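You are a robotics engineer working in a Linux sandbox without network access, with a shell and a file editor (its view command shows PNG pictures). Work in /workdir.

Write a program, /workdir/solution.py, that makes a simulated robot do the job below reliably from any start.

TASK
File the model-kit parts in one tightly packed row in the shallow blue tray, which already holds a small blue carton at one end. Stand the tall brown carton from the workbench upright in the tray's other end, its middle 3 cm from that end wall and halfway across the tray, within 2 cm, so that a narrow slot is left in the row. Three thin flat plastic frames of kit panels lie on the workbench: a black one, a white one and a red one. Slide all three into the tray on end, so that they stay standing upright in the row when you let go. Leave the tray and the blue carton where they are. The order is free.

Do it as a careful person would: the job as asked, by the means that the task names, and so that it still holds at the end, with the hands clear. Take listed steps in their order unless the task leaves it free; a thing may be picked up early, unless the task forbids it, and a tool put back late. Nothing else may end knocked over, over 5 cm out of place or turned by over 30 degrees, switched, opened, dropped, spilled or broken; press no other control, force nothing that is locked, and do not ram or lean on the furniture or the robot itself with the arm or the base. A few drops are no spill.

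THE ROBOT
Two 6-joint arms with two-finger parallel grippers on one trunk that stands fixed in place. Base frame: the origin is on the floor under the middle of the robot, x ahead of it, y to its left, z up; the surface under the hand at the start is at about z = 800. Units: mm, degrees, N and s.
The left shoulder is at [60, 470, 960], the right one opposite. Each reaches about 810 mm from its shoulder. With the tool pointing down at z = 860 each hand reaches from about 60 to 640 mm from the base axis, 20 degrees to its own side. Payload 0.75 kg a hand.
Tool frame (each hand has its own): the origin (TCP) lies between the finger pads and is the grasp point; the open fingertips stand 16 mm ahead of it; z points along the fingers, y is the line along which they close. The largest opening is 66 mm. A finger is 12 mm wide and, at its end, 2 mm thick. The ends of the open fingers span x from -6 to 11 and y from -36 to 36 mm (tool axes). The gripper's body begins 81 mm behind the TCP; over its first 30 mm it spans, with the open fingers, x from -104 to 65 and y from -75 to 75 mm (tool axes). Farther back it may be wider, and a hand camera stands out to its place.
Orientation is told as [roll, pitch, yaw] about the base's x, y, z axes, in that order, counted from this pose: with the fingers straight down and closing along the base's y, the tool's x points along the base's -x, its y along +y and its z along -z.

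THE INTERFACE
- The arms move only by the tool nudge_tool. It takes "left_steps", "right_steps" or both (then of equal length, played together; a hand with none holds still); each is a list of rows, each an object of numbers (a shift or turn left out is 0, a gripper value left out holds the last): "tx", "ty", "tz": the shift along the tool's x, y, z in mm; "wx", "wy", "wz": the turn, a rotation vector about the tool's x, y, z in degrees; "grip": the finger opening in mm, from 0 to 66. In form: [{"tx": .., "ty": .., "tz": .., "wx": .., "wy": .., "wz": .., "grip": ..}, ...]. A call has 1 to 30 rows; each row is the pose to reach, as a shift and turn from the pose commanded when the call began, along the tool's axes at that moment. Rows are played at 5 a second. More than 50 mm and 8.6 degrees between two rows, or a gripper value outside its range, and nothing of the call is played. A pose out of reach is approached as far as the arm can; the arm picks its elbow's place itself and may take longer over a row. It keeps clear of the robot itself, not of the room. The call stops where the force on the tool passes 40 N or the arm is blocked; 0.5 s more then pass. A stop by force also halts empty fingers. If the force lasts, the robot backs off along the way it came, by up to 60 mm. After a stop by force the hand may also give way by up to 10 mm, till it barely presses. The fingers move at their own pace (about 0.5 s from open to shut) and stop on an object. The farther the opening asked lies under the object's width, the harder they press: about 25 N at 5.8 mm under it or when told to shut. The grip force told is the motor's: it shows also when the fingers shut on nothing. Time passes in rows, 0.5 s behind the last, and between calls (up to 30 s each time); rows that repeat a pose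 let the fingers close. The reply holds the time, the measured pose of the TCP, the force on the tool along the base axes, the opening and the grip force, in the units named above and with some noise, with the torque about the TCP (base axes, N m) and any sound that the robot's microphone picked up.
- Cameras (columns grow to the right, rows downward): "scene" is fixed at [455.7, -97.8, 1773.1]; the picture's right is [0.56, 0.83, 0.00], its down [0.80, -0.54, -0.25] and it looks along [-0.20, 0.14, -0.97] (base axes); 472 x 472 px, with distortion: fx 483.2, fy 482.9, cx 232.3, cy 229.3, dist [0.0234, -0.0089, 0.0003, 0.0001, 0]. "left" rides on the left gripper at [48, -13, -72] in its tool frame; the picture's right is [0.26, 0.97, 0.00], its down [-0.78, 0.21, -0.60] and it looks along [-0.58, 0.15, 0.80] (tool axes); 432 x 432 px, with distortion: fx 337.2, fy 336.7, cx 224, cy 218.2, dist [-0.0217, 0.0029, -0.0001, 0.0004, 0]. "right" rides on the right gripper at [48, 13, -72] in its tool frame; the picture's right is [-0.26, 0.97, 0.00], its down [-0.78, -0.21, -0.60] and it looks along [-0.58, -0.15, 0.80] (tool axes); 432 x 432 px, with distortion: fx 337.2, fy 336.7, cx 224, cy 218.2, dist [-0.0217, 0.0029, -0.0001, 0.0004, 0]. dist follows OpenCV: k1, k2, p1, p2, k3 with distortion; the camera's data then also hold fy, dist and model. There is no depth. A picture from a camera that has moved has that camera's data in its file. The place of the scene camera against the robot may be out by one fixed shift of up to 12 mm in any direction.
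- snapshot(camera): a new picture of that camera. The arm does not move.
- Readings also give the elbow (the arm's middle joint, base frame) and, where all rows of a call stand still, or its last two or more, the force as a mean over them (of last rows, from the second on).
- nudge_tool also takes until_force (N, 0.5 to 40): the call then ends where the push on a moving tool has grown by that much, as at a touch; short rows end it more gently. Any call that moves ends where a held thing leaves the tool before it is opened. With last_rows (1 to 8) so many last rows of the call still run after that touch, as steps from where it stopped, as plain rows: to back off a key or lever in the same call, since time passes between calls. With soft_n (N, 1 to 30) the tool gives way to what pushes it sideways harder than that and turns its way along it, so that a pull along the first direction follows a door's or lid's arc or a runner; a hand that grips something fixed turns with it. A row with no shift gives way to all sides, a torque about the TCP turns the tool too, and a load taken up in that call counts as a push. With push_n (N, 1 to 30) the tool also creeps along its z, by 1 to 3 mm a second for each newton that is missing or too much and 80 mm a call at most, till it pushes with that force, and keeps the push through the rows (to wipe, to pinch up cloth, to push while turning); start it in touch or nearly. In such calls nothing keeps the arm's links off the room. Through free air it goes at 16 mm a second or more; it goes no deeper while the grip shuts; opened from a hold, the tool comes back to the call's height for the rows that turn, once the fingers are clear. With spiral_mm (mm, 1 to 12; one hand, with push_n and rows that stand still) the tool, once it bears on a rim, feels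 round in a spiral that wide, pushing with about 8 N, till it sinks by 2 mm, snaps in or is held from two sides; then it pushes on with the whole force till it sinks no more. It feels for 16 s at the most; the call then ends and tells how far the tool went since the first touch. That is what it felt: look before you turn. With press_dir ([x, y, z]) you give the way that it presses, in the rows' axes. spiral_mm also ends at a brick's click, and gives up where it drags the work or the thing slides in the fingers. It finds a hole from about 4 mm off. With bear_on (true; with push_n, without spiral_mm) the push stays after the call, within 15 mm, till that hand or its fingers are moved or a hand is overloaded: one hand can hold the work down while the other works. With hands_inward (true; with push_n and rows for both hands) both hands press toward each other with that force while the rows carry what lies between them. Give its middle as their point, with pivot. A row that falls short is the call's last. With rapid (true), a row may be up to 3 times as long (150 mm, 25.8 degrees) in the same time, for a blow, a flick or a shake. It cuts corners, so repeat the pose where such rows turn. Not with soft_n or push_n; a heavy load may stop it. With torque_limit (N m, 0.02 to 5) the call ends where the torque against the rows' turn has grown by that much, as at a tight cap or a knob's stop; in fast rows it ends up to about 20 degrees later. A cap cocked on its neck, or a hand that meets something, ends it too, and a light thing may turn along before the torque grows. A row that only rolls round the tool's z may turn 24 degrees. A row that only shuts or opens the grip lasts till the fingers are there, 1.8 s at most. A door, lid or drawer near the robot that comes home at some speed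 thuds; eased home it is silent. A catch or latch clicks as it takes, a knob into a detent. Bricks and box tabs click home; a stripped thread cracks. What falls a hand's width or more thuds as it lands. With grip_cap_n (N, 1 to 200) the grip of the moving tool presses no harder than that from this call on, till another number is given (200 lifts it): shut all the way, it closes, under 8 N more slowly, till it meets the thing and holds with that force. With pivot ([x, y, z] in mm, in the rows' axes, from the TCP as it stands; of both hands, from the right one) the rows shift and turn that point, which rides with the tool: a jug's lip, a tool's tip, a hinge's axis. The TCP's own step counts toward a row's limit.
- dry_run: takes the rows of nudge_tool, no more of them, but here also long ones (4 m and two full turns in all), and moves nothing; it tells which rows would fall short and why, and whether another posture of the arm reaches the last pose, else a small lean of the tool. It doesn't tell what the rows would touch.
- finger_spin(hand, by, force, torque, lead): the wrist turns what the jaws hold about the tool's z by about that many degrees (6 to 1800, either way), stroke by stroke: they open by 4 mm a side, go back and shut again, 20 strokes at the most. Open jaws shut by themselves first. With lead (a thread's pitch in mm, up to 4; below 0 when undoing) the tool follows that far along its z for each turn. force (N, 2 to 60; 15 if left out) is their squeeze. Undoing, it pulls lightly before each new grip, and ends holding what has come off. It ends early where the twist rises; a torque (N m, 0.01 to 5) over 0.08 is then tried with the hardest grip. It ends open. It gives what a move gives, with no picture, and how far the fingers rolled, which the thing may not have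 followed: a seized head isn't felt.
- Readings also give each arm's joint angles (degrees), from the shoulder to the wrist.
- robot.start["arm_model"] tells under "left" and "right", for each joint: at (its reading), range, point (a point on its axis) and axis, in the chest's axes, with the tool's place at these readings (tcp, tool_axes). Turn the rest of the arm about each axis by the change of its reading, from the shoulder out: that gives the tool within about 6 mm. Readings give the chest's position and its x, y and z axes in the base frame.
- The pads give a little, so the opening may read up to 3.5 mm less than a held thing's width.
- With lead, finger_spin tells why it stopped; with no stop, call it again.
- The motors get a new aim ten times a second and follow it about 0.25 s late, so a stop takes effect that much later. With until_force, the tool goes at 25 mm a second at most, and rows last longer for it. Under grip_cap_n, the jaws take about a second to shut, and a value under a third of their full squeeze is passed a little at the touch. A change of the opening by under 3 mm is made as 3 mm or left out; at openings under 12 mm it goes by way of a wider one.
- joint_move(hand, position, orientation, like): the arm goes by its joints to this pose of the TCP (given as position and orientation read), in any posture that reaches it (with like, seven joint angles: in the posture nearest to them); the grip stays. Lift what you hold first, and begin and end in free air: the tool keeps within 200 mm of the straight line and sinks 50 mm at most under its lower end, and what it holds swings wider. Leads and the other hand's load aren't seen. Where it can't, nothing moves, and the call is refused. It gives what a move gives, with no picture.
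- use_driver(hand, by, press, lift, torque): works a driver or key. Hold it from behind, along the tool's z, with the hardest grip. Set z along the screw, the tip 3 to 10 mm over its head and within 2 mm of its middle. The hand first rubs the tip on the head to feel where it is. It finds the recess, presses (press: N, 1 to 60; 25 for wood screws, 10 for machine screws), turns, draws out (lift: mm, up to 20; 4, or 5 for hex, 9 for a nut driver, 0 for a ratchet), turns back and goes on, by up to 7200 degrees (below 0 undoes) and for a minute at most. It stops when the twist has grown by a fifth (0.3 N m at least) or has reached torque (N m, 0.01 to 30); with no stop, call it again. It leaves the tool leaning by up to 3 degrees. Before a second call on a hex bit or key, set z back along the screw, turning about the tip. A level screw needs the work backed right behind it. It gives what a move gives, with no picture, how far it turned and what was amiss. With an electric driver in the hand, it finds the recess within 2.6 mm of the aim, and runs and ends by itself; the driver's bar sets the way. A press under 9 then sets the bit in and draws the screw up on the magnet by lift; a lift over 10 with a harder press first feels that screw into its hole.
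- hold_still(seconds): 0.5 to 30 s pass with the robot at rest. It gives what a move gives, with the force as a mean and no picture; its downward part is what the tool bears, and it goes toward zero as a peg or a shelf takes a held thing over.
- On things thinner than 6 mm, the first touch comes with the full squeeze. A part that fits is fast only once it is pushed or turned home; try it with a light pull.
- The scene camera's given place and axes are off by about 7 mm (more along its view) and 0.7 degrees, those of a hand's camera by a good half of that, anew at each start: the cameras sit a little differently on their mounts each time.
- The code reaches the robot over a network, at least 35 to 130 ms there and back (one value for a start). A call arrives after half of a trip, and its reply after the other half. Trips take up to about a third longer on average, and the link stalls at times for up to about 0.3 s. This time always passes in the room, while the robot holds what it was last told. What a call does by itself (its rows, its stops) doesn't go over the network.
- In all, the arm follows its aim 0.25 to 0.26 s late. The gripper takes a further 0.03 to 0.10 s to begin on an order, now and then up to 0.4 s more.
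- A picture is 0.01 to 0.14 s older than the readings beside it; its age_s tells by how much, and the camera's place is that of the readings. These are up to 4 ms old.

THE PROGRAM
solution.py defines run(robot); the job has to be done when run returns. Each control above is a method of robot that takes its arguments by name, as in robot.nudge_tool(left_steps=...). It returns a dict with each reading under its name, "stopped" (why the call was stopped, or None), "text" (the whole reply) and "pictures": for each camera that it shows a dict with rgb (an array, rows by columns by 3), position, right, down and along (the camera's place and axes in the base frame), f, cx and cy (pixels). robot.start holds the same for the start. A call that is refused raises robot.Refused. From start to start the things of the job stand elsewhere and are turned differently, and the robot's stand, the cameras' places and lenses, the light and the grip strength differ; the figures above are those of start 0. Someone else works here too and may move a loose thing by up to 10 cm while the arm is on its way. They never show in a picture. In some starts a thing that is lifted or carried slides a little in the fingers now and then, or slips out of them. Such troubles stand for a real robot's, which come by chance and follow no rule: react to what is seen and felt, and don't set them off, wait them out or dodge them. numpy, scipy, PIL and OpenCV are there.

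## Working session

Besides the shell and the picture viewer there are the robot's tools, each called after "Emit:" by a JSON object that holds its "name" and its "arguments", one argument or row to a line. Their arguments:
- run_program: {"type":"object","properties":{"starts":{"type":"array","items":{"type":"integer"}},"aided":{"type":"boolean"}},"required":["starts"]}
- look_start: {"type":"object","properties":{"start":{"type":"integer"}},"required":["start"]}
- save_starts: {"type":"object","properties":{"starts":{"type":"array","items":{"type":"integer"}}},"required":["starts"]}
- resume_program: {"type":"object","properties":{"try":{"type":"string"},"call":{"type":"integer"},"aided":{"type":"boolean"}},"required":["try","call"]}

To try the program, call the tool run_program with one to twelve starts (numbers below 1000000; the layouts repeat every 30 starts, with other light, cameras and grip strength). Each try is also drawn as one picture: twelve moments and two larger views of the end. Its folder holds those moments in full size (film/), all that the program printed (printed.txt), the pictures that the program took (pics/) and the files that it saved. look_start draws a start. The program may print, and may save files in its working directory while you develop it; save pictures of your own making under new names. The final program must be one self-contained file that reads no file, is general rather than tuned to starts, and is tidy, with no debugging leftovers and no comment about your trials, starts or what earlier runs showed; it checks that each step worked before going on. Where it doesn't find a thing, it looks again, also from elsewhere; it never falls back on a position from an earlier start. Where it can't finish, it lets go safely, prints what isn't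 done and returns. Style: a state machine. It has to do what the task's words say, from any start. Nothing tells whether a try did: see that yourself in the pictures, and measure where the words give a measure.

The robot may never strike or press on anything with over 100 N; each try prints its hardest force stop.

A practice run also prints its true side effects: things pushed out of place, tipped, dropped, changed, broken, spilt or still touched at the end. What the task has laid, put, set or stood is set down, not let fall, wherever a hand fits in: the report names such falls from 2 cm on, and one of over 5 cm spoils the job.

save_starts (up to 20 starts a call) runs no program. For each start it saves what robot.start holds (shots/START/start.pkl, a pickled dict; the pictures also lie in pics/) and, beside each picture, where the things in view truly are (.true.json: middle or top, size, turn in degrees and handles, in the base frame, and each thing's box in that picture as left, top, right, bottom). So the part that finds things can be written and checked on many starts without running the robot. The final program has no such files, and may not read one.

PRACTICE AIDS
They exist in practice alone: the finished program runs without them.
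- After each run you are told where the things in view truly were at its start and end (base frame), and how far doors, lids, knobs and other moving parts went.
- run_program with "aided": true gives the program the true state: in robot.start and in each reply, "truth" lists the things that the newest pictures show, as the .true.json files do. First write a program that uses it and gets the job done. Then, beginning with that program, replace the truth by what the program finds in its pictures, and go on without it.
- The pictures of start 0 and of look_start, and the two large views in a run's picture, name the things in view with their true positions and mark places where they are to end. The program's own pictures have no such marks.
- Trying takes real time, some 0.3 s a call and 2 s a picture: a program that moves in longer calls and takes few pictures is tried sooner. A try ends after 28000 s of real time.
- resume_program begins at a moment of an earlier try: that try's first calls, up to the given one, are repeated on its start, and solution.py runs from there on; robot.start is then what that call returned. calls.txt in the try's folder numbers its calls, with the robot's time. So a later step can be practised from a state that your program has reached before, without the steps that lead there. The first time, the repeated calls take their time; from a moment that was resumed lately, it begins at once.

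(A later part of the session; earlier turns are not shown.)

```bash
cd /workdir && cat src/b_vision.py
```

```text
# ---------------------------------------------------------------- models of the things

class Shape:
    """A union of boxes (middle, size), with sample points on its edges and faces."""

    def __init__(self, boxes, spacing, keep=None):
        self.middle = np.array([box[0] for box in boxes], float)
        self.half = np.array([box[1] for box in boxes], float) / 2
        self.centre = self.middle.mean(0)
        axes = np.eye(3)
        edges, faces = [], []
        for middle, half in zip(self.middle, self.half):
            ticks = [((np.arange(n) + 0.5) / n * 2 - 1) * h
                     for h, n in zip(half, np.maximum(np.round(2 * half / spacing), 1))]
            for i, j, k in ((0, 1, 2), (1, 2, 0), (2, 0, 1)):
                for a in (axes[j], -axes[j]):
                    faces += [(middle + a * half + axes[i] * s + axes[k] * t, a)
                              for s in ticks[i][::2] for t in ticks[k][::2]]
                    for b in (axes[k], -axes[k]):
                        edges += [(middle + (a + b) * half + axes[i] * t, axes[i], a, b, 2 * half[[i, j, k]])
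                                  for t in ticks[i] if half[i] > 5]
        edges, faces = np.array(edges), np.array(faces)
        across = 0.2 * (edges[:, 2] - edges[:, 3])
        real = np.ones(len(edges), bool) if keep is None else keep(edges)
        for along in (-1.2, 0, 1.2):
            spot = edges[:, 0] + along * edges[:, 1]
            real &= (self.distance(spot + across) > 0) & (self.distance(spot - across) > 0)
        self.edges = edges[real]
        self.faces = faces[self.distance(faces[:, 0] + 0.2 * faces[:, 1]) > 0]

    def distance(self, points):
        out = np.abs(points[:, None] - self.middle) - self.half
        return (norm(np.maximum(out, 0)) + np.minimum(out.max(2), 0)).min(1)

    def hides(self, eye, points):
        ray = (points - eye)[:, None] + 1e-9
        one, two = (self.middle - self.half - eye) / ray, (self.middle + self.half - eye) / ray
        enter, leave = np.minimum(one, two).max(2), np.maximum(one, two).min(2)
        return ((enter < leave) & (enter < 1) & (leave > 0)).any(1)


def clear_of_round_corners(edges):
    x, y, z = np.abs(edges[:, 0]).T
    return ((x < 35) | (y < 55)) & (z > 10)


# A frame's x runs along its length. The brown carton's y runs along the row, and so does the tray's,
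# away from the blue carton, which is part of the tray's shape.
FRAME = Shape([((0, y, 0), (90, 3, 2.6)) for y in (-26, 26)]
              + [((x, 0, 0), (3, 49, 2.6)) for x in (-43.5, -15, 15, 43.5)]
              + [((x, 0, -0.2), (16, 34, 0.8)) for x in (-29, 0, 29)], 4)
FRAME_SLAB = Shape([((0, 0, 0), (92, 57, 4))], 20)
BROWN = Shape([((0, 0, 45), (75, 50, 90))], 4)
FALLEN_BROWN = Shape([((0, 0, 25), (90, 75, 50))], 4)
TRAY = Shape([((0, 0, 2), (84, 124, 4)), ((0, -30, 39), (50, 60, 70))]
             + [((x, 0, 12.5), (3, 130, 25)) for x in (-43.5, 43.5)]
             + [((0, y, 12.5), (84, 3, 25)) for y in (-63.5, 63.5)], 4, clear_of_round_corners)


def finger_outline(gap, side, length=30.0):
    """Outer edge, tip and inner edge of one finger as the hand camera sees them (tool frame)."""
    outer, front, back = (6.72, gap / 2 + 2.65, 16), (6.72, gap / 2, 16), (-2.97, gap / 2, 16)
    points = [np.add(outer, np.multiply((0.204, 0.422, -1), 0.6 * length)), outer, front, back,
              np.add(back, np.multiply((-0.357, 0.098, -1), length))]
    return np.array(points) * (1, side, 1)


# ---------------------------------------------------------------- vision

WOOD_RED_TO_GREEN = 1.25        # the bench serves for the white balance


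def ramp(values, zero, one):
    return np.clip((values - zero) / (one - zero), 0, 1)


def blur(image, sigma):
    return cv2.GaussianBlur(image, (0, 0), sigma)


def colour_maps(light, red, blue):
    """How much each pixel looks like each colour, from 0 to 1; thin things are judged against the wood near them."""
    wood = np.float32(ramp(blue, 0.27, 0.23) * ramp(red, 0.02, 0.04) * ramp(light, 0.35, 0.6))
    wood_light, wood_red, wood_blue = (
        (blur(values * wood, 25) + 0.02 * np.average(values, weights=wood + 1e-6)) / (blur(wood, 25) + 0.02)
        for values in (light, red, blue))
    brighter, redder, bluer = light / wood_light, red - wood_red, blue - wood_blue
    neutral = ramp(blue, 0.41, 0.37) * ramp(red, 0.10, 0.06) * ramp(red, -0.07, -0.04)
    grey = ramp(blue, 0.18, 0.25) * neutral * ramp(light, 0.85, 0.65)
    maps = {
        "bench": ramp(blue, 0.33, 0.30) * ramp(red, 0.01, 0.03) * ramp(light, 0.3, 0.5),
        "grey": grey,
        "blue": ramp(blue, 0.33, 0.37) * ramp(red, -0.03, -0.06),
        "brown": ramp(blue, 0.14, 0.19) * ramp(blue, 0.32, 0.28) * ramp(red, 0.01, 0.035) * ramp(red, 0.19, 0.15),
        "white": ramp(blue, 0.22, 0.27) * neutral * ramp(brighter, 0.8, 1.1),
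        "black": np.maximum(grey, ramp(brighter, 0.95, 0.85) * ramp(bluer, 0.0, 0.03)
                            * ramp(redder, 0.02, 0.0) * ramp(red, -0.02, 0.0)),
        "red": np.maximum(ramp(red, 0.10, 0.14) * ramp(red + 0.5 * blue, 0.19, 0.24),
                          ramp(redder, 0.015, 0.04) * ramp(bluer, -0.04, -0.02)),
    }
    return {name: np.float32(values) for name, values in maps.items()}


def doubled(direction):
    """Unit vectors with their angle doubled, so that opposite directions agree."""
    return np.c_[direction[:, 0] ** 2 - direction[:, 1] ** 2, 2 * direction[:, 0] * direction[:, 1]]


def edge_directions(channels, valid):
    """For each pixel its edge normal, doubled, of length near 1 on a clear edge."""
    gx, gy = (cv2.Sobel(channels, cv2.CV_32F, *order, scale=1 / 8) for order in ((1, 0), (0, 1)))
    xx, xy, yy = (gx * gx).sum(2), (gx * gy).sum(2), (gy * gy).sum(2)
    grain = np.median((xx + yy)[valid > 0]) if valid.any() else 1.0
    scale = cv2.dilate(xx + yy, np.ones((3, 3))) + 4 * grain + 1e-9
    return np.float32(np.dstack([xx - yy, 2 * xy]) * (valid / scale)[..., None])


class Fit:
    """A fitted pose with the share of its edges and of its colour that the picture bears out."""

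    def __init__(self, T, edges, colour, spread):
        self.T, self.edges, self.colour, self.spread = T, edges, colour, spread
        self.good, self.merit = edges > 0.55 and colour > 0.35, edges + 0.4 * colour

    def __lt__(self, other):
        return self.merit < other.merit


class View:
    """An undistorted picture with its camera's pose; fits shapes to the edges in it."""

    def __init__(self, picture, camera=None):
        self.K = np.array([[picture["f"], 0, picture["cx"]],
                           [0, picture.get("fy", picture["f"]), picture["cy"]], [0, 0, 1.0]])
        axes = np.array([picture["right"], picture["down"], picture["along"]]).T
        self.T = pose(axes, picture["position"]) if camera is None else camera
        self.size = picture["rgb"].shape[1::-1]
        grid = cv2.initUndistortRectifyMap(self.K, np.array(picture.get("dist", np.zeros(5)), float),
                                           None, self.K, self.size, cv2.CV_32FC1)
        self.rgb = cv2.remap(np.float32(picture["rgb"]), *grid, cv2.INTER_LINEAR, borderMode=cv2.BORDER_REPLICATE)
        red, green, blue = cv2.split(blur(self.rgb, 0.7))
        wood = (blue < 0.45 * green) & (red > green) & (red < 1.6 * green)
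        if wood.mean() > 0.03:
            red *= WOOD_RED_TO_GREEN / np.median(red[wood] / green[wood])
        total = red + green + blue + 20
        light, redness, blueness = total / np.percentile(total, 70), (red - green) / total, (blue + 6) / total
        self.channels = np.float32(np.dstack([light, 2.5 * redness * light, 2.5 * (blueness - 1 / 3) * light]))
        self.colours = colour_maps(light, redness, blueness)
        self.grain = 0.003 + np.percentile(norm(np.diff(self.channels, axis=0)), 45)
        self.blurred = {}
        self.valid = np.zeros(total.shape, np.uint8)
        self.valid[4:-4, 4:-4] = 1
        self.random = np.random.default_rng(0)

    def ignore(self, points, border=1):
        hull = cv2.convexHull(np.int32(self.project(points)))
        cv2.fillConvexPoly(self.valid, hull, 0)
        cv2.polylines(self.valid, [hull], True, 0, border)

    def mask_fingers(self, tool, gap):
        for side in (-1, 1):
            self.ignore(apply(tool, [*finger_outline(gap, side, 90), (-20, side * (gap / 2 + 60), -50)]), 7)

    def project(self, points):
        local = (points - self.T[:3, 3]) @ self.T[:3, :3]
        return local[..., :2] / np.maximum(local[..., 2:], 5) * self.K.diagonal()[:2] + self.K[:2, 2]

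    def at(self, image, pixels):
        index = np.clip(pixels + 0.5, 0, np.subtract(self.size, 1)).astype(int)
        return image[index[..., 1], index[..., 0]]

    def unhidden(self, points, bodies):
        seen = self.at(self.valid, self.project(points)) > 0
        for shape, T in bodies:
            seen &= ~shape.hides(apply(inv(T), self.T[:3, 3]), apply(inv(T), points))
        return seen

    def visible_edges(self, shape, T, others):
        """Edge points in view, their outward normals in the picture, their sharpness, and which are on the outline."""
        point, along, one, two, size = shape.edges.transpose(1, 0, 2)
        seen = self.unhidden(apply(T, point + 0.05 * (one + two)), [(shape, T), *others])
        point, along, one, two, size = shape.edges[seen].transpose(1, 0, 2)
        eye = apply(inv(T), self.T[:3, 3])
        sight = eye - point
        aside = np.cross(along, sight)
        sharp = np.minimum(1.0, 1.5 * norm(aside) / norm(sight))
        aside *= (1.5 * norm(sight) / self.K[0, 0] / norm(aside))[:, None]
        ahead, behind = (shape.hides(eye, eye + 3 * (point + way * aside - eye)) for way in (1, -1))
        aside[ahead] *= -1
        pixel = self.project(apply(T, point))
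        tangent = self.project(apply(T, point + along)) - pixel
        normal = tangent[:, ::-1] * (1, -1) / (norm(tangent)[:, None] + 1e-9)
        normal *= np.sign(((self.project(apply(T, point + aside)) - pixel) * normal).sum(1))[:, None]
        for face, other, width in ((one, two, size[:, 2:]), (two, one, size[:, 1:2])):
            strip = np.abs(((self.project(apply(T, point - other * width)) - pixel) * normal).sum(1))
            sharp /= 1 + ((face * sight).sum(1) > 0) * np.minimum(strip, 2) ** 2 * ramp(strip, 6, 3)
        return point, normal, sharp, ahead != behind

    def visible_faces(self, shape, T, others):
        point, normal = shape.faces.transpose(1, 0, 2)
        sight = apply(inv(T), self.T[:3, 3]) - point
        facing = (normal * sight).sum(1) > 0.2 * norm(sight)
        return point[facing & self.unhidden(apply(T, point + 0.05 * normal), [(shape, T), *others])]

    def nearest_edges(self, pixel, normal, reach):
        """Offset along each normal to the best edge within reach, and whether there is one."""
        step = 0.5
        offsets = np.arange(-reach - 1, reach + 1.01, step)
        tangent = normal[:, ::-1] * (1, -1)
        spots = (pixel[:, None, None] + normal[:, None, None] * offsets[:, None, None]
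                 + tangent[:, None, None] * np.arange(-2.0, 3)[:, None])
        profile = np.stack([map_coordinates(channel, [spots[..., 1], spots[..., 0]], order=1, mode="nearest").mean(2)
                            for channel in cv2.split(self.channels)], -1)
        slope = norm(profile[:, 2:] - profile[:, :-2])
        before, here, after = slope[:, :-2], slope[:, 1:-1], slope[:, 2:]
        merit = np.sqrt(here) * (here > before) * (here >= after) * np.exp(-0.5 * (offsets[2:-2] / reach) ** 2)
        best = np.arange(len(pixel)), merit.argmax(1)
        fine = 0.5 * (after[best] - before[best]) / (2 * here[best] - before[best] - after[best] + 1e-9)
        found = ramp(here[best], self.grain, 2.2 * self.grain) * (merit[best] > 0)
        return offsets[2:-2][best[1]] + step * np.clip(fine, -1, 1), found

    def refine(self, shape, colour, start, prior, sigma, others=(), first_reach=3):
        """Robust least squares on the edges; sigma is the prior's spread (3 shifts, 3 turns, base axes)."""
        T = start
        for reach in (first_reach, 0.75 * first_reach, 2, 1.5, 1.5):
            point, normal, sharp, outline = self.visible_edges(shape, T, others)
            if len(point) < 12:
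                return Fit(T, 0.0, 0.0, sigma)
            pixel = self.project(apply(T, point))
            offset, found = self.nearest_edges(pixel, normal, reach)
            moved = [self.project(apply(nudged(T, 0.01 * unit, shape.centre), point)) for unit in np.eye(6)]
            slopes = ((moved - pixel) * normal).sum(2).T / 0.01
            pull = np.r_[apply(prior, shape.centre) - apply(T, shape.centre), rotvec(prior @ inv(T))]
            change = np.zeros(6)
            for _ in range(4):
                miss = offset - slopes @ change
                weight = 2 * sharp * found / (1 + (miss / (0.25 * reach ** 2)) ** 2) ** 2
                cover = np.linalg.inv(slopes.T @ (slopes * weight[:, None]) + np.diag(sigma ** -2.0))
                change = cover @ (slopes.T @ (weight * offset) + pull / sigma ** 2)
            T = nudged(T, change, shape.centre)
        inside = self.at(self.colours[colour], self.project(apply(T, self.visible_faces(shape, T, others))))
        borne_out = np.average(found * ramp(np.abs(miss), 1.2, 0.5), weights=sharp * (0.15 + outline))
        return Fit(T, borne_out, inside.sum() / max(len(inside), 1), np.sqrt(cover.diagonal()))

    def locate(self, shape, colour, guess, mm, degrees, others=()):
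        """The pose near the guess that fits the picture best; mm and degrees tell how far off it may be."""
        sigma = np.r_[np.broadcast_to(mm, 3), np.broadcast_to(degrees, 3)].astype(float)
        fits = [self.refine(shape, colour, guess, guess, sigma, others)]
        if fits[0].edges > 0.9 and fits[0].good:
            return fits[0]
        starts = [start for _, start in self.likely_shifts(shape, colour, guess, sigma, others, 4)]
        for start in starts + [None, None]:
            start = max(fits).T if start is None else start
            start = self.anneal(shape, colour, start, guess, sigma, others)
            fits += [self.refine(shape, colour, start, guess, sigma, others, reach) for reach in (2.5, 6)]
        return max(fits)

    def find(self, shape, colour, height, rim, degrees, others, doubted):
        """Search the whole bench for a level shape at that height, by its edges at `rim` above its origin."""
        x, y = np.meshgrid(np.arange(120, 740, 2.0), np.arange(-620, 620, 2.0))
        pixel = np.float32(self.project(np.dstack([x, y, 0 * x + height + rim])))
        valid = self.at(self.valid, pixel)
        directions = blur(edge_directions(cv2.remap(self.channels, pixel, None, cv2.INTER_LINEAR), valid), 0.7)
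        tint = ramp(blur(self.at(self.colours[colour], pixel) * valid, 8), 0.0, 0.2)
        top = shape.edges[(np.abs(shape.edges[:, 0, 2] - rim) < 1.5) & (shape.edges[:, 1, 2] == 0)]
        yaws, scores = np.arange(0, 180, 6), []
        for yaw in yaws:
            point, along = apply(turn(z=yaw), top[:, 0]), apply(turn(z=yaw), top[:, 1])
            template = np.zeros((85, 85, 2), np.float32)
            cell = np.int32(np.round(point / 2 + 42))
            template[cell[:, 1], cell[:, 0]] = -doubled(along) / len(top)
            scores.append(sum(cv2.filter2D(directions[..., i], -1, template[..., i]) for i in (0, 1)))
        score, best_yaw = np.max(scores, 0) * tint, yaws[np.argmax(scores, 0)]
        peaks = np.flatnonzero((score == cv2.dilate(score, np.ones((9, 9)))) & (score > 0.7 * score.max()))
        guesses = [shift(x.flat[peak], y.flat[peak], height) @ turn(z=best_yaw.flat[peak])
                   for peak in peaks[np.argsort(-score.flat[peaks])][:4]]
        fits = [self.locate(shape, colour, guess, (2, 2, 4), (degrees, degrees, 3), others) for guess in guesses]
        merits = [fit.merit + 0.4 * self.bench_around(shape, fit.T)
                  - 0.2 * sum(apart(fit.T, T)[0] < 20 for T in doubted) for fit in fits]
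        plausible = [(merit, fit) for merit, fit in zip(merits, fits) if merit > 1.15 and fit.colour > 0.35]
        return max(plausible)[1] if plausible else None

    def bench_around(self, shape, T):
        """The share of bare bench in a narrow band around the shape."""
        hull, band = cv2.convexHull(np.int32(self.project(apply(T, shape.edges[:, 0])))), np.zeros_like(self.valid)
        cv2.polylines(band, [hull], True, 1, 13)
        cv2.polylines(band, [hull], True, 0, 5)
        cv2.fillConvexPoly(band, hull, 0)
        return np.average(self.colours["bench"], weights=band * self.valid + 1e-6)

    def levels(self, colour):
        """Edge directions and the colour's map, blurred from coarse to fine."""
        if colour not in self.blurred:
            layers = np.dstack([edge_directions(self.channels, self.valid),
                                np.where(self.valid, self.colours[colour], np.float32(0.4))])
            self.blurred[colour] = [blur(layers, width) * np.float32([gain, gain, 1])
                                    for width, gain in ((4, 3), (2, 2), (1, 1.3))]
        return self.blurred[colour]

    def scorer(self, shape, T, others):
        """A function that rates many small changes of the pose at once against a blurred picture."""
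        point, normal, sharp, outline = self.visible_edges(shape, T, others)
        weight = np.sqrt(sharp) * (0.4 + outline)
        some = self.random.permutation(len(point))[:130]
        face = self.random.permutation(self.visible_faces(shape, T, others))[:50]
        per_edge = np.c_[doubled(normal), 0 * weight] * weight[:, None]
        weights = np.vstack([per_edge[some] / (weight[some].sum() + 1),
                             np.tile((0, 0, 0.6 / (len(face) + 1)), (len(face), 1))])
        centre = apply(T, shape.centre)
        arms = apply(T, np.vstack([point[some], face])) - centre

        def score(changes, level):
            moved = arms @ rot(changes[:, 3:]).transpose(0, 2, 1) + (centre + changes[:, :3])[:, None]
            return np.einsum("npc,pc->n", self.at(level, self.project(moved)), weights)
        return score

    def across_sight(self, point):
        """Two directions square to the line of sight to a point, and the size of a pixel there."""
        sight = point - self.T[:3, 3]
        return np.linalg.svd(sight[None])[2][1:], norm(sight) / self.K[0, 0]

    def likely_shifts(self, shape, colour, guess, sigma, others, count, level=0):
        """The best few (score, pose) among all shifts of the guess across the picture."""
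        across, pixel = self.across_sight(apply(guess, shape.centre))
        spread = across * sigma[:3] ** 2
        ticks = np.arange(0, 3 * sigma[:3].max(), (3 - level) * pixel)
        ticks = np.r_[-ticks[:0:-1], ticks]
        seen = np.stack(np.meshgrid(ticks, ticks), -1).reshape(-1, 2)
        shifts = seen @ np.linalg.solve(spread @ across.T, spread)
        scores = self.scorer(shape, guess, others)(np.c_[shifts, 0 * shifts], self.levels(colour)[level])
        scores -= 0.005 * norm(shifts / sigma[:3]) ** 2
        found = []
        while len(found) < count and np.isfinite(scores.max()):
            best = scores.argmax()
            found.append((scores[best], shift(*shifts[best]) @ guess))
            scores[norm(seen - seen[best]) < 9 * pixel] = -np.inf
        return found

    def anneal(self, shape, colour, start, prior, sigma, others):
        """Random search over all six degrees of freedom, narrowing as the blur is taken away."""
        across, pixel = self.across_sight(apply(start, shape.centre))
        cover = np.diag(sigma ** 2)
        cover[:3, :3] = np.linalg.inv(np.diag(sigma[:3] ** -2) + across.T @ across / (4 * pixel) ** 2)
        changes = self.random.multivariate_normal(np.zeros(6), cover, 600)
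        begun = np.r_[apply(start, shape.centre) - apply(prior, shape.centre), rotvec(start @ inv(prior))]
        score = self.scorer(shape, start, others)
        for level in (0, 0, 1, 1, 1, 2, 2, 2, 2):
            scores = score(changes, self.levels(colour)[level]) - 0.004 * norm((changes + begun) / sigma) ** 2
            elite = changes[np.argsort(-scores)[:30]]
            scatter = self.random.normal(size=(300, 30)) @ (elite - elite.mean(0)) * 0.14
            changes = np.vstack([elite[:5], np.repeat(elite[:20], 15, 0) + scatter])
        return nudged(start, elite[0], shape.centre)


def nudged(T, change, centre):
    """The pose shifted, and turned about its own point `centre`, along the base axes."""
    pivot = apply(T, centre)
    return pose(rot(change[3:]), pivot + change[:3]) @ shift(*-pivot) @ T


def fit_camera_mount(picture, tool, gap):
    """The hand camera's true pose in the tool frame, from the outlines of the two fingers."""
    view = View(picture)
    given = inv(tool) @ view.T
    share = np.linspace(0.12, 0.88, 12)[:, None]
    lines = [(outline[i], outline[i + 1], side) for side in (-1, 1)
             for outline in [finger_outline(gap, side)] for i in (0, 2, 3)]
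    points = np.vstack([a + (b - a) * share for a, b, _ in lines])
    view.T = given
    tangent = np.repeat([side * (view.project(b) - view.project(a)) for a, b, side in lines], len(share), 0)
    normal = tangent[:, ::-1] * (1, -1) / -norm(tangent)[:, None]
    dark = view.colours["grey"]
    moves = view.random.normal(size=(8000, 3)) * 5
    for width in (4, 2, 1):
        level, pixels = blur(dark, width), view.project(points - moves[:, None])
        contrast = view.at(level, pixels - 2 * width * normal) - view.at(level, pixels + 2 * width * normal)
        best = moves[contrast.mean(1).argmax()]
        moves = best + view.random.normal(size=(2000, 3)) * 0.3 * width
    change, sigma = np.r_[best, 0, 0, 0], np.array([4, 4, 5, 0.25, 0.25, 0.25])

    def outline_at(values):
        view.T = nudged(given, values, np.zeros(3))
        return view.project(points)
    for reach in (3, 2, 2, 1.5):
        slopes = np.stack([((outline_at(change + 0.01 * unit) - outline_at(change)) * normal).sum(1)
                           for unit in np.eye(6)], 1) / 0.01
        offset, found = view.nearest_edges(outline_at(change), normal, reach)
        weight = 3 * found / (1 + (offset / (0.3 * reach)) ** 2)
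        change = change + np.linalg.solve(slopes.T @ (slopes * weight[:, None]) + np.diag(sigma ** -2.0),
                                          slopes.T @ (weight * offset) - change / sigma ** 2)
    return nudged(given, change, np.zeros(3)), np.mean(found * (np.abs(offset) < 0.6))
```

```bash
cd /workdir && cat src/c_arm.py
```

```text
# ---------------------------------------------------------------- arms

OPEN = 66.0
ROWS_PER_CALL = 18
TIP_CORNERS = np.array([(6.72, 0, 16), (-2.97, 0, 16)])
FLANGE_TO_TOOL = rot((0, -90, 0)) @ FINGERS_DOWN
# Spread of an arm's errors: six joint offsets, the turn of its camera, and the shift of the surveyed bench.
ERROR_SPREAD = np.array([2, 1.5, 2, 4, 3, 3, 0.4, 0.4, 0.4, 7, 7, 1])


class Trouble(Exception):
    """A step did not work."""


def tilted(tilt):
    """Fingers down and closing along y, then leaned so that they point towards +x."""
    return turn(y=-tilt) @ pose(FINGERS_DOWN)


def about(axis, angle):
    c, s = np.cos(np.radians(angle)), np.sin(np.radians(angle))
    i, j = (axis + 1) % 3, (axis + 2) % 3
    out = np.eye(3)
    out[i, i], out[i, j], out[j, i], out[j, j] = c, -s, s, c
    return out


class Arm:
    """One arm: kinematics, friction-compensated moves, and its hand camera."""

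    def __init__(self, robot, hand):
        self.robot, self.hand = robot, hand
        model = robot.start["arm_model"][hand]
        points = np.array(model["point"])
        self.sign = round(model["axis"][0][2])
        self.shoulder = points[1] + robot.start["chest position"]
        self.upper, self.fore = norm(points[3] - points[1]), norm(points[5] - points[3])
        self.hand_length = norm(model["tcp"] - points[5])
        upper = (points[3] - points[1]) @ about(2, self.sign * model["at"][0])
        self.crook = np.degrees(np.arctan2(upper[0], upper[2])) - model["at"][1]
        self.limits = np.delete(model["range"], 2, 0)
        self.rest = np.array([self.sign * np.sign(self.shoulder[1]) * 20, -18, 100, 0, 90, 0])
        self.lean, self.offset = np.eye(3), np.zeros(3)
        self.slack, self.errors = np.zeros(6), np.zeros(len(ERROR_SPREAD))
        self.read(robot.start)
        self.sightings = [(self.joints, self.reading, (6, 6, 4, 3, 3, 3))]
        self.mount, self.mount_quality = fit_camera_mount(robot.start["pictures"][hand], self.reading, self.gap)

    def read(self, reply):
        self.gap = reply[self.hand + "_finger_gap"]
        self.force = np.array(reply[self.hand + "_force"])
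        angles = Rotation.from_euler("xyz", reply[self.hand + "_orientation"], degrees=True)
        self.reading = pose(angles.as_matrix() @ FINGERS_DOWN, reply[self.hand + "_position"])
        told = np.delete(reply[self.hand + "_joint angles"], 2)
        finer = self.joints_for(self.reading, told[4])
        self.joints = finer if finer is not None and np.abs(finer - told).max() < 2 else told

    @property
    def tool(self):
        return self.tool_at(self.joints)

    def tool_at(self, q):
        """The tool's true pose: as the known errors make it, corrected by what the hand camera last showed."""
        T = self.expected(q, self.errors)
        return pose(self.lean @ T[:3, :3], T[:3, 3] + self.offset)

    def expected(self, q, errors):
        return shift(*errors[9:]) @ self.pose_at(q + errors[:6]) @ turn(*errors[6:9])

    def correct(self, tool=None):
        """Take the tool to be at this pose; with none, drop the correction."""
        T = self.expected(self.joints, self.errors)
        miss = difference(T, T if tool is None else tool)
        self.lean, self.offset = rot(miss[3:]), miss[:3]

    def calibrate(self, spread):
        """Fit the arm's errors to the corrected pose and to all those before it."""
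        tool = self.tool
        self.sightings.append((self.joints, tool, spread))

        def misses(errors):
            return np.hstack([errors / ERROR_SPREAD,
                              *(difference(self.expected(q, errors), T) / spread for q, T, spread in self.sightings)])
        self.errors = least_squares(misses, self.errors, loss="soft_l1", f_scale=1.5, max_nfev=12).x
        self.correct(tool)

    def shift_sightings(self, by):
        self.sightings[1:] = [(q, shift(*by) @ T, spread) for q, T, spread in self.sightings[1:]]
        self.errors[9:] += by

    def pose_at(self, q):
        waist = about(2, self.sign * q[0])
        upper, fore = waist @ about(1, q[1] + self.crook - 90), waist @ about(1, q[1] + q[2] - 90)
        flange = fore @ about(0, self.sign * q[3]) @ about(1, q[4]) @ about(0, self.sign * q[5])
        reach = upper[:, 0] * self.upper + fore[:, 0] * self.fore + flange[:, 0] * self.hand_length
        return pose(flange @ FLANGE_TO_TOOL, self.shoulder + reach)

    def joints_for(self, T, wrist=1):
        """Elbow-up joint angles for a pose, the wrist bent to the given side; None if out of reach."""
        x, y, z = T[:3, 3] - T[:3, 2] * self.hand_length - self.shoulder
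        cosine = (x * x + y * y + z * z - self.upper ** 2 - self.fore ** 2) / (2 * self.upper * self.fore)
        if abs(cosine) > 1:
            return None
        bend = np.arccos(cosine)
        rise = np.arctan2(z, np.hypot(x, y)) + np.arctan2(self.fore * np.sin(bend), self.upper + self.fore * cosine)
        heading, rise, bend = np.degrees([np.arctan2(y, x), rise, bend])
        rest = (about(2, heading) @ about(1, bend - rise)).T @ T[:3, :3] @ FLANGE_TO_TOOL.T
        side = 1 if wrist >= 0 else -1
        roll, pitch, spin = np.degrees([np.arctan2(side * rest[1, 0], -side * rest[2, 0]),
                                        side * np.arccos(np.clip(rest[0, 0], -1, 1)),
                                        np.arctan2(side * rest[0, 1], side * rest[0, 2])])
        q = np.array([self.sign * heading, 90 - self.crook - rise, bend + self.crook,
                      self.sign * roll, pitch, self.sign * spin])
        return q if np.all((q > self.limits[:, 0]) & (q < self.limits[:, 1])) else None

    def solve(self, T):
        q = self.joints_for(pose(self.lean.T @ T[:3, :3] @ rot(-self.errors[6:9]),
                                 T[:3, 3] - self.offset - self.errors[9:]))
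        if q is None:
            raise Trouble(f"the {self.hand} arm cannot reach {np.round(T[:3, 3])}")
        return q - self.errors[:6]

    def ease(self, T):
        """How easily the arm takes a pose: 0 is only just, 1 is with room to spare."""
        q = self.joints_for(T)
        if q is None:
            return -1.0
        spare = (self.upper + self.fore) * (1 - np.cos(np.radians(q[2] - self.crook) / 2))
        return min(1.0, (spare - 15) / 30, (64 - q[1]) / 8, (150 - q[2]) / 10, (150 - abs(q[3])) / 20,
                   (q[4] - 14) / 15, (118 - q[4]) / 8, (160 - abs(q[5])) / 15)

    def friction_band(self, q):
        """How far each joint's aim has to lie below and above its angle before the joint moves."""
        lever = (self.upper * np.sin(np.radians(q[1] + self.crook)) + self.fore * np.sin(np.radians(q[1] + q[2])))
        return (np.array([-0.13, -0.0053 * max(lever, 150), -0.75, -0.2, -0.23, -0.12]),
                np.array([0.13, -0.2, 0.05, 0.22, 0.22, 0.18]))

    def send(self, aims):
        """Command a list of joint aims; the first is the present command."""
        poses = [self.pose_at(aims[0])]
        for aim in map(self.pose_at, aims[1:]):
            parts = int(np.divide(apart(poses[-1], aim), (48, 8.4)).max()) + 1
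            poses += [blend(poses[-1], aim, (part + 1) / parts) for part in range(parts)]
        rows = [dict(zip(("tx", "ty", "tz", "wx", "wy", "wz"), map(float, (*change[:3, 3], *rotvec(change)))))
                for change in inv(poses[0]) @ poses[1:]]
        reply = self.robot.nudge_tool(**{self.hand + "_steps": rows})
        self.read(reply)
        if reply["stopped"] or "out of reach" in reply["text"]:
            self.slack = np.clip(0, *self.friction_band(self.joints))
            raise Trouble((reply["stopped"] or f"the {self.hand} arm fell short").split(";")[0])
        self.slack = aims[-1] - self.joints

    def aims_for(self, path):
        """The aims that lead each joint along a path by its friction, and how far it has run one way at each."""
        aims, runs = [self.joints + self.slack], [np.zeros(6)]
        for before, q in zip([self.joints, *path], path):
            run = np.where(runs[-1] * (q - before) >= 0, runs[-1], 0) + q - before
            lead, wanted = aims[-1] - before, np.choose(run > 0, self.friction_band(q))
            aims.append(q + np.where(np.abs(run) < 0.08, lead, wanted))
            runs.append(run)
        return aims, runs

    def ran_freely(self, run):
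        """Joints that have run freely are at the edges of their friction bands."""
        edge = np.choose(run > 0, self.friction_band(self.joints))
        self.slack += (edge - self.slack) * np.interp(np.abs(run), (0.08, 0.3, 3), (0, 0.5, 1))

    def relax(self, upward=0.5):
        """Take the push off the joints; with `upward` near 1, shoulder and elbow are on the point of rising."""
        low, high = self.friction_band(self.joints)
        self.send([self.joints + self.slack, self.joints + high + (low - high) * (0.5, upward, upward, 0.5, 0.5, 0.5)])

    def in_rows(self, path, mm, degrees):
        """Thin a dense joint path to rows of at most that length, eased in and out."""
        path = [self.joints, *path]
        poses = [self.pose_at(q) for q in path]
        steps = np.array([apart(a, b) for a, b in zip(poses, poses[1:])]) / (mm, degrees)
        swings = np.abs(np.diff(path, axis=0)).max(1) / (1.6 * degrees)
        clock = np.r_[0, np.cumsum(np.maximum(steps.max(1), swings) + 1e-6)]
        share = np.linspace(0, 1, int(1.3 * clock[-1]) + 2)[1:]
        ticks = clock[-1] * (share - 0.3 * np.sin(2 * np.pi * share) / (2 * np.pi))
        return np.array([np.interp(ticks, clock, column) for column in np.transpose(path)]).T

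    def follow(self, path, mm=30.0, degrees=6.0):
        top, goal = self.tool[2, 3], self.tool_at(path[-1])[2, 3]
        aims, runs = self.aims_for(self.in_rows(path, mm, degrees))
        for first in range(0, len(aims) - 1, ROWS_PER_CALL):
            self.send(aims[first:first + ROWS_PER_CALL + 1])
        run, beyond = runs[-1], self.joints - path[-1]
        held_up = goal < min(top, self.tool[2, 3] - 3) and np.abs(run).max() < 10
        if not held_up:
            self.ran_freely(run + beyond * (run * beyond > 0))

    def straight(self, *poses):
        path = [self.solve(blend(a, b, share)) for a, b in zip((self.tool, *poses), poses)
                for share in np.linspace(0, 1, 21)[1:]]
        if np.abs(np.diff([self.joints, *path], axis=0)).max() > 60:
            raise Trouble(f"the {self.hand} wrist would flip over")
        return path

    def line(self, *poses, mm=8.0):
        """Move the tool straight through the poses, without stopping."""
        self.follow(self.straight(*poses), mm)

    def settle(self, T, part=np.eye(4), within=(0.8, 0.8, 2.0)):
        """Bring a part that rides on the tool to a pose, and trim until the reading agrees along that pose's axes."""
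        for _ in range(4):
            self.line(T @ inv(part))
            miss = inv(T) @ self.tool @ part
            if np.all(np.abs(miss[:3, 3]) < within) and norm(rotvec(miss)) < 0.7:
                break

    def lower(self, T, drag=None):
        """Lower the tool to a pose in steps too short to press hard. False if something holds it up.

        A list given as `drag` collects the forces read in free descent, against which a light touch shows sooner.
        """
        top = self.tool[2, 3]
        path = self.in_rows(self.straight(T, shift(z=-9) @ T), 2, 2)
        path[:, 1] = np.maximum.accumulate(np.maximum(path[:, 1], self.joints[1]))     # the shoulder never turns back
        aims, runs = self.aims_for(path)
        done, usual_lag = 0, 4.0
        while (height := self.tool[2, 3]) > T[2, 3] + 1:
            rows = 1 if height < T[2, 3] + 3 else 2
            self.send(aims[done:done + rows + 1])
            done = min(done + rows, len(path))
            lag = (self.tool - self.tool_at(path[done - 1]))[2, 3]
            if lag > usual_lag + 4:
                return False
            if drag is not None and self.tool[2, 3] < height - 1.5:
                drag.append(self.force[2])
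            elif drag and self.force[2] > 1.1 + 1.25 * max(np.median(drag), 4.5):
                return False
            if self.tool[2, 3] < top - 2:
                usual_lag = min(usual_lag, max(lag, 0) + 0.5)
        self.ran_freely(runs[done])
        return True

    def sink(self, depth, drag=None):
        return self.lower(shift(z=-depth) @ self.tool, drag)

    def touch_down(self, most):
        if self.sink(most):
            raise Trouble(f"the {self.hand} hand felt nothing under it")
        self.relax()

    def grip(self, opening, newtons=200):
        rows = [{"grip": float(opening)}] * 2
        self.read(self.robot.nudge_tool(**{self.hand + "_steps": rows}, grip_cap_n=newtons))

    def look(self):
        self.read(self.robot.hold_still(seconds=0.5))
        picture = self.robot.snapshot(camera=self.hand)["pictures"][self.hand]
        if self.mount_quality < 0.9 and self.gap > OPEN - 1:
            mount, quality = fit_camera_mount(picture, self.reading, self.gap)
            if quality > self.mount_quality:
                self.mount, self.mount_quality = mount, quality
        view = View(picture, self.tool @ self.mount)
        view.mask_fingers(self.tool, self.gap)
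        return view
```

```bash
cd /workdir && cat src/d_plan.py
```

```text
# ---------------------------------------------------------------- planning

BENCH = 800.0
FRAMES = ("white", "red", "black")
THICKNESS = 2.6
SHAPES = {"tray": TRAY, "brown": BROWN, **dict.fromkeys(FRAMES, FRAME)}
SOLIDS = {**SHAPES, **dict.fromkeys(FRAMES, FRAME_SLAB)}
BENCH_TOP = Shape([((400, 0, BENCH - 50), (2000, 2000, 100))], 1000)
ROBOT_STAND = Shape([((0, 0, 785), (364, 1300, 100))], 1000)
TOOLS_BEHIND_TRAY = Shape([((330, 85, 70), (400, 110, 140)), ((400, 0, 70), (400, 2000, 140))], 1000)
CARTON_PLACE = shift(0, 37, 4)
ON_ITS_SIDE = shift(-45, 0, 25) @ turn(y=90) @ turn(z=90)       # the brown carton's pose in its fallen shape
FOOT = shift(45) @ pose(np.array([[0.0, 0, -1], [1, 0, 0], [0, -1, 0]]))


def gripper_points():
    """Points on the open gripper and its cameras (tool frame)."""
    body = Shape([((0, 0, -95), (44, 150, 28)), ((-72, 0, -115), (80, 46, 68)),
                  ((54, 0, -80), (26, 50, 28)), ((0, 0, -160), (70, 80, 158))], 14)
    fingers = [(x, side * y, 16 - back) for back in (0, 2, 5, *range(10, 98, 7)) for side in (-1, 1)
               for x in np.linspace(-3 - 0.357 * back, 6.7 + 0.204 * back, 2 + back // 35)
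               for y in (OPEN / 2, min(OPEN / 2 + 2.65 + 0.422 * back + 7 * (back > 42), 75))]
    return np.vstack([fingers, body.edges[:, 0], body.faces[:, 0]])


GRIPPER = gripper_points()


def pinch(tilt, x, z):
    """The tool in a thing's frame, with the fingertips at x and their lowest corner at z."""
    corners = apply(tilted(tilt), TIP_CORNERS)
    return shift(x - corners[:, 0].mean(), 0, z - corners[:, 2].min()) @ tilted(tilt)


def lying(x, y, yaw):
    return shift(x, y, BENCH + THICKNESS / 2) @ turn(z=yaw)


def both_ways(T):
    return T, T @ turn(z=180)


def solids(where, but=None):
    return [(SOLIDS[name], T) for name, T in where.items() if name != but]


def obstacles(where, but=None):
    behind = [(TOOLS_BEHIND_TRAY, shift(*where["tray"][:3, 3]))] if "tray" in where else []
    return solids(where, but) + behind + [(ROBOT_STAND, np.eye(4))]


def clearance(points, bodies):
    return min(shape.distance(apply(inv(T), points)).min() for shape, T in bodies)


def rating(arm, tool, bodies, roomy=14.0):
    """From 0 for a pose that is only just reachable and free to 1 for one with room to spare."""
    ease = arm.ease(tool)
    return ease if ease <= 0 else min(ease, (clearance(apply(tool, GRIPPER), bodies) - 1) / roomy)


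@dataclass
class Step:
    """One pick and place. `grasp` is the tool in the thing's frame, `then` the state that delivers the thing."""
    rating: float
    name: str
    arm: Arm
    source: np.ndarray
    grasp: np.ndarray
    then: State
    target: np.ndarray = None


def best(steps):
    return max((step for step in steps if step and step.rating > 0), key=lambda step: step.rating, default=None)


def carton_steps(arm, where):
    bodies = obstacles(where, "brown")
    for tilt, source, target in product(range(10, 75, 5), both_ways(where["brown"]),
                                        both_ways(where["tray"] @ CARTON_PLACE)):
        grasp = pinch(tilt, 4, 73)
        worst = min(rating(arm, source @ grasp, bodies), arm.ease(target @ grasp))
        yield Step(worst * (1 - abs(tilt - 25) / 200), "brown", arm, source, grasp, State.STAND_CARTON, target)


def righting_steps(arms, where):
    """Fingertip strokes that tip the fallen carton up over its bottom edge, or else shove it to where that can be done."""
    fallen, bodies = where["brown"] @ inv(ON_ITS_SIDE), obstacles(where, "brown")
    tip_up = [*(apply(turn(y=-angle), (6, 0, 38)) - (50, 0, 0) for angle in range(0, 71, 10)), (-115, 0, 19)]
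    shove = [(-65, 0, 35), (0, 0, 35), (-10, 0, 35)]
    options = [*product([(tip_up, 1.0)], (-30, -15, 0, 15, 30), (10,)),
               *product([(shove, 0.4)], (-90, -70, 70, 90), (15, 30, 45))]
    for arm, ((stroke, worth), yaw, tilt) in product(arms, options):
        tools = [shift(*point) @ turn(z=yaw) @ pinch(tilt, 0, 0) for point in stroke]
        worst = min(rating(arm, fallen @ tool, bodies) for tool in tools)
        yield Step(worst * worth * (1 - abs(yaw) / 300), "brown", arm, fallen, tools[0], State.RIGHT_CARTON,
                   fallen @ tools)


def filing_steps(arm, where, name):
    """Slanted grasps near one end, from which the frame can be hung upright."""
    bodies = obstacles(where, name)
    for tilt, source in product((35, 30, 25, 20), both_ways(where[name])):
        grasp = pinch(tilt, -34, -THICKNESS / 2)
        yield Step(rating(arm, source @ grasp, bodies) * (1 - abs(tilt - 29) / 40),
                   name, arm, source, grasp, State.OFFER_FRAME)


def lifting_steps(arms, where, name):
    """Any grasps that lift a frame flat."""
    bodies = obstacles(where, name)
    for arm, tilt, x, source in product(arms, (-30, -15, 0, 15, 30), (-30, -10, 10), both_ways(where[name])):
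        grasp = pinch(tilt, x, -THICKNESS / 2)
        yield Step(rating(arm, source @ grasp, bodies) * (1 - abs(tilt) / 200 - abs(x + 10) / 200),
                   name, arm, source, grasp, State.LAY_DOWN)


def relay_step(arms, filer, where, name, is_bare):
    """Move a frame to a bare spot from which the filing hand can take it."""
    tray = where["tray"]
    now, later = obstacles(where, name), obstacles({**where, "brown": tray @ CARTON_PLACE}, name)
    lifts = sorted(lifting_steps(arms, where, name), key=lambda step: -step.rating)[:16]
    spots = [lying(tray[0, 3] + x, tray[1, 3] + y, yaw)
             for x, y, yaw in product(range(-145, 40, 15), range(-260, 261, 20), range(-120, 121, 15))]
    retake, chosen = pinch(30, -34, -THICKNESS / 2), None

    def nearness(spot):
        return 1 - apart(spot, where[name])[0] / 1200
    for spot in sorted(spots, key=nearness, reverse=True):
        needed = chosen.rating / nearness(spot) + 0.01 if chosen else 0
        outline = apply(spot, FRAME_SLAB.edges[:, 0])
        if min(lifts[0].rating, filer.ease(spot @ retake)) <= needed or not is_bare(outline):
            continue
        worth = min((clearance(outline, now) - 12) / 16, 1.6 * rating(filer, spot @ retake, later, 24) - 0.6)
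        for lift in lifts:
            if min(worth, lift.rating) > needed:
                worst = min(worth, lift.rating, rating(lift.arm, spot @ lift.grasp, now, 24))
                chosen = best([chosen, replace(lift, rating=worst * nearness(spot), target=spot)])
                needed = max(needed, worst)
    return chosen


def viewpoint(arm, name, where, nearest, like=None):
    """A tool pose from which the hand camera sees the whole thing; turned much like a given one, if any."""
    if like is None:
        x, y, _ = where[name][:3, 3] - arm.shoulder
        like = turn(z=np.degrees(np.arctan2(y, x))) @ tilted(0)
    shape, bodies = SOLIDS[name], obstacles(where)
    points, options = apply(where[name], shape.edges[:, 0]), []
    for lean, distance in product(range(-40, 41, 10), (nearest, nearest + 30)):
        attitude = pose(like @ turn(y=lean))
        sight = apply(attitude @ arm.mount, (0, -0.2 * distance, distance))
        tool = pose(attitude, apply(where[name], shape.centre) - sight)
        camera = tool @ arm.mount
        hidden = np.any([other.hides(apply(inv(T), camera[:3, 3]), apply(inv(T), points))
                         for other, T in solids(where, name)], 0).mean()
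        options.append((rating(arm, tool, bodies, 45) - hidden - 0.5 * abs(camera[2, 2] + 0.75), tool))
    return max(options, key=lambda option: option[0])[1]


def route(arm, goal, bodies, points, margin=22.0):
    """The most direct joint path to the goal that keeps the points riding on the tool clear of the bodies."""
    def room(q):
        return clearance(apply(arm.tool_at(q), points), bodies)
    share = np.linspace(0, 1, 31)
    direct = arm.joints + np.outer(share, goal - arm.joints)
    swing = 0.4 * np.abs(goal - arm.joints).max()
    needed = np.minimum(margin, np.minimum(room(arm.joints) + swing * share, room(goal) + swing * (1 - share)) - 1.5)
    bows = sorted(product((0, -6, 6, -14, 14), (0, -3, -6, -10, -16, -25), (0, -8, 8, -18, 18)), key=norm)
    for bow in bows:
        path = direct + np.outer(np.sin(np.pi * share), (*bow, 0, 0, 0))
        if (np.all((path > arm.limits[:, 0]) & (path < arm.limits[:, 1]))
                and all(room(q) >= least for q, least in zip(path, needed))):
            return path[1:]
    raise Trouble(f"the {arm.hand} arm has no free way")
```

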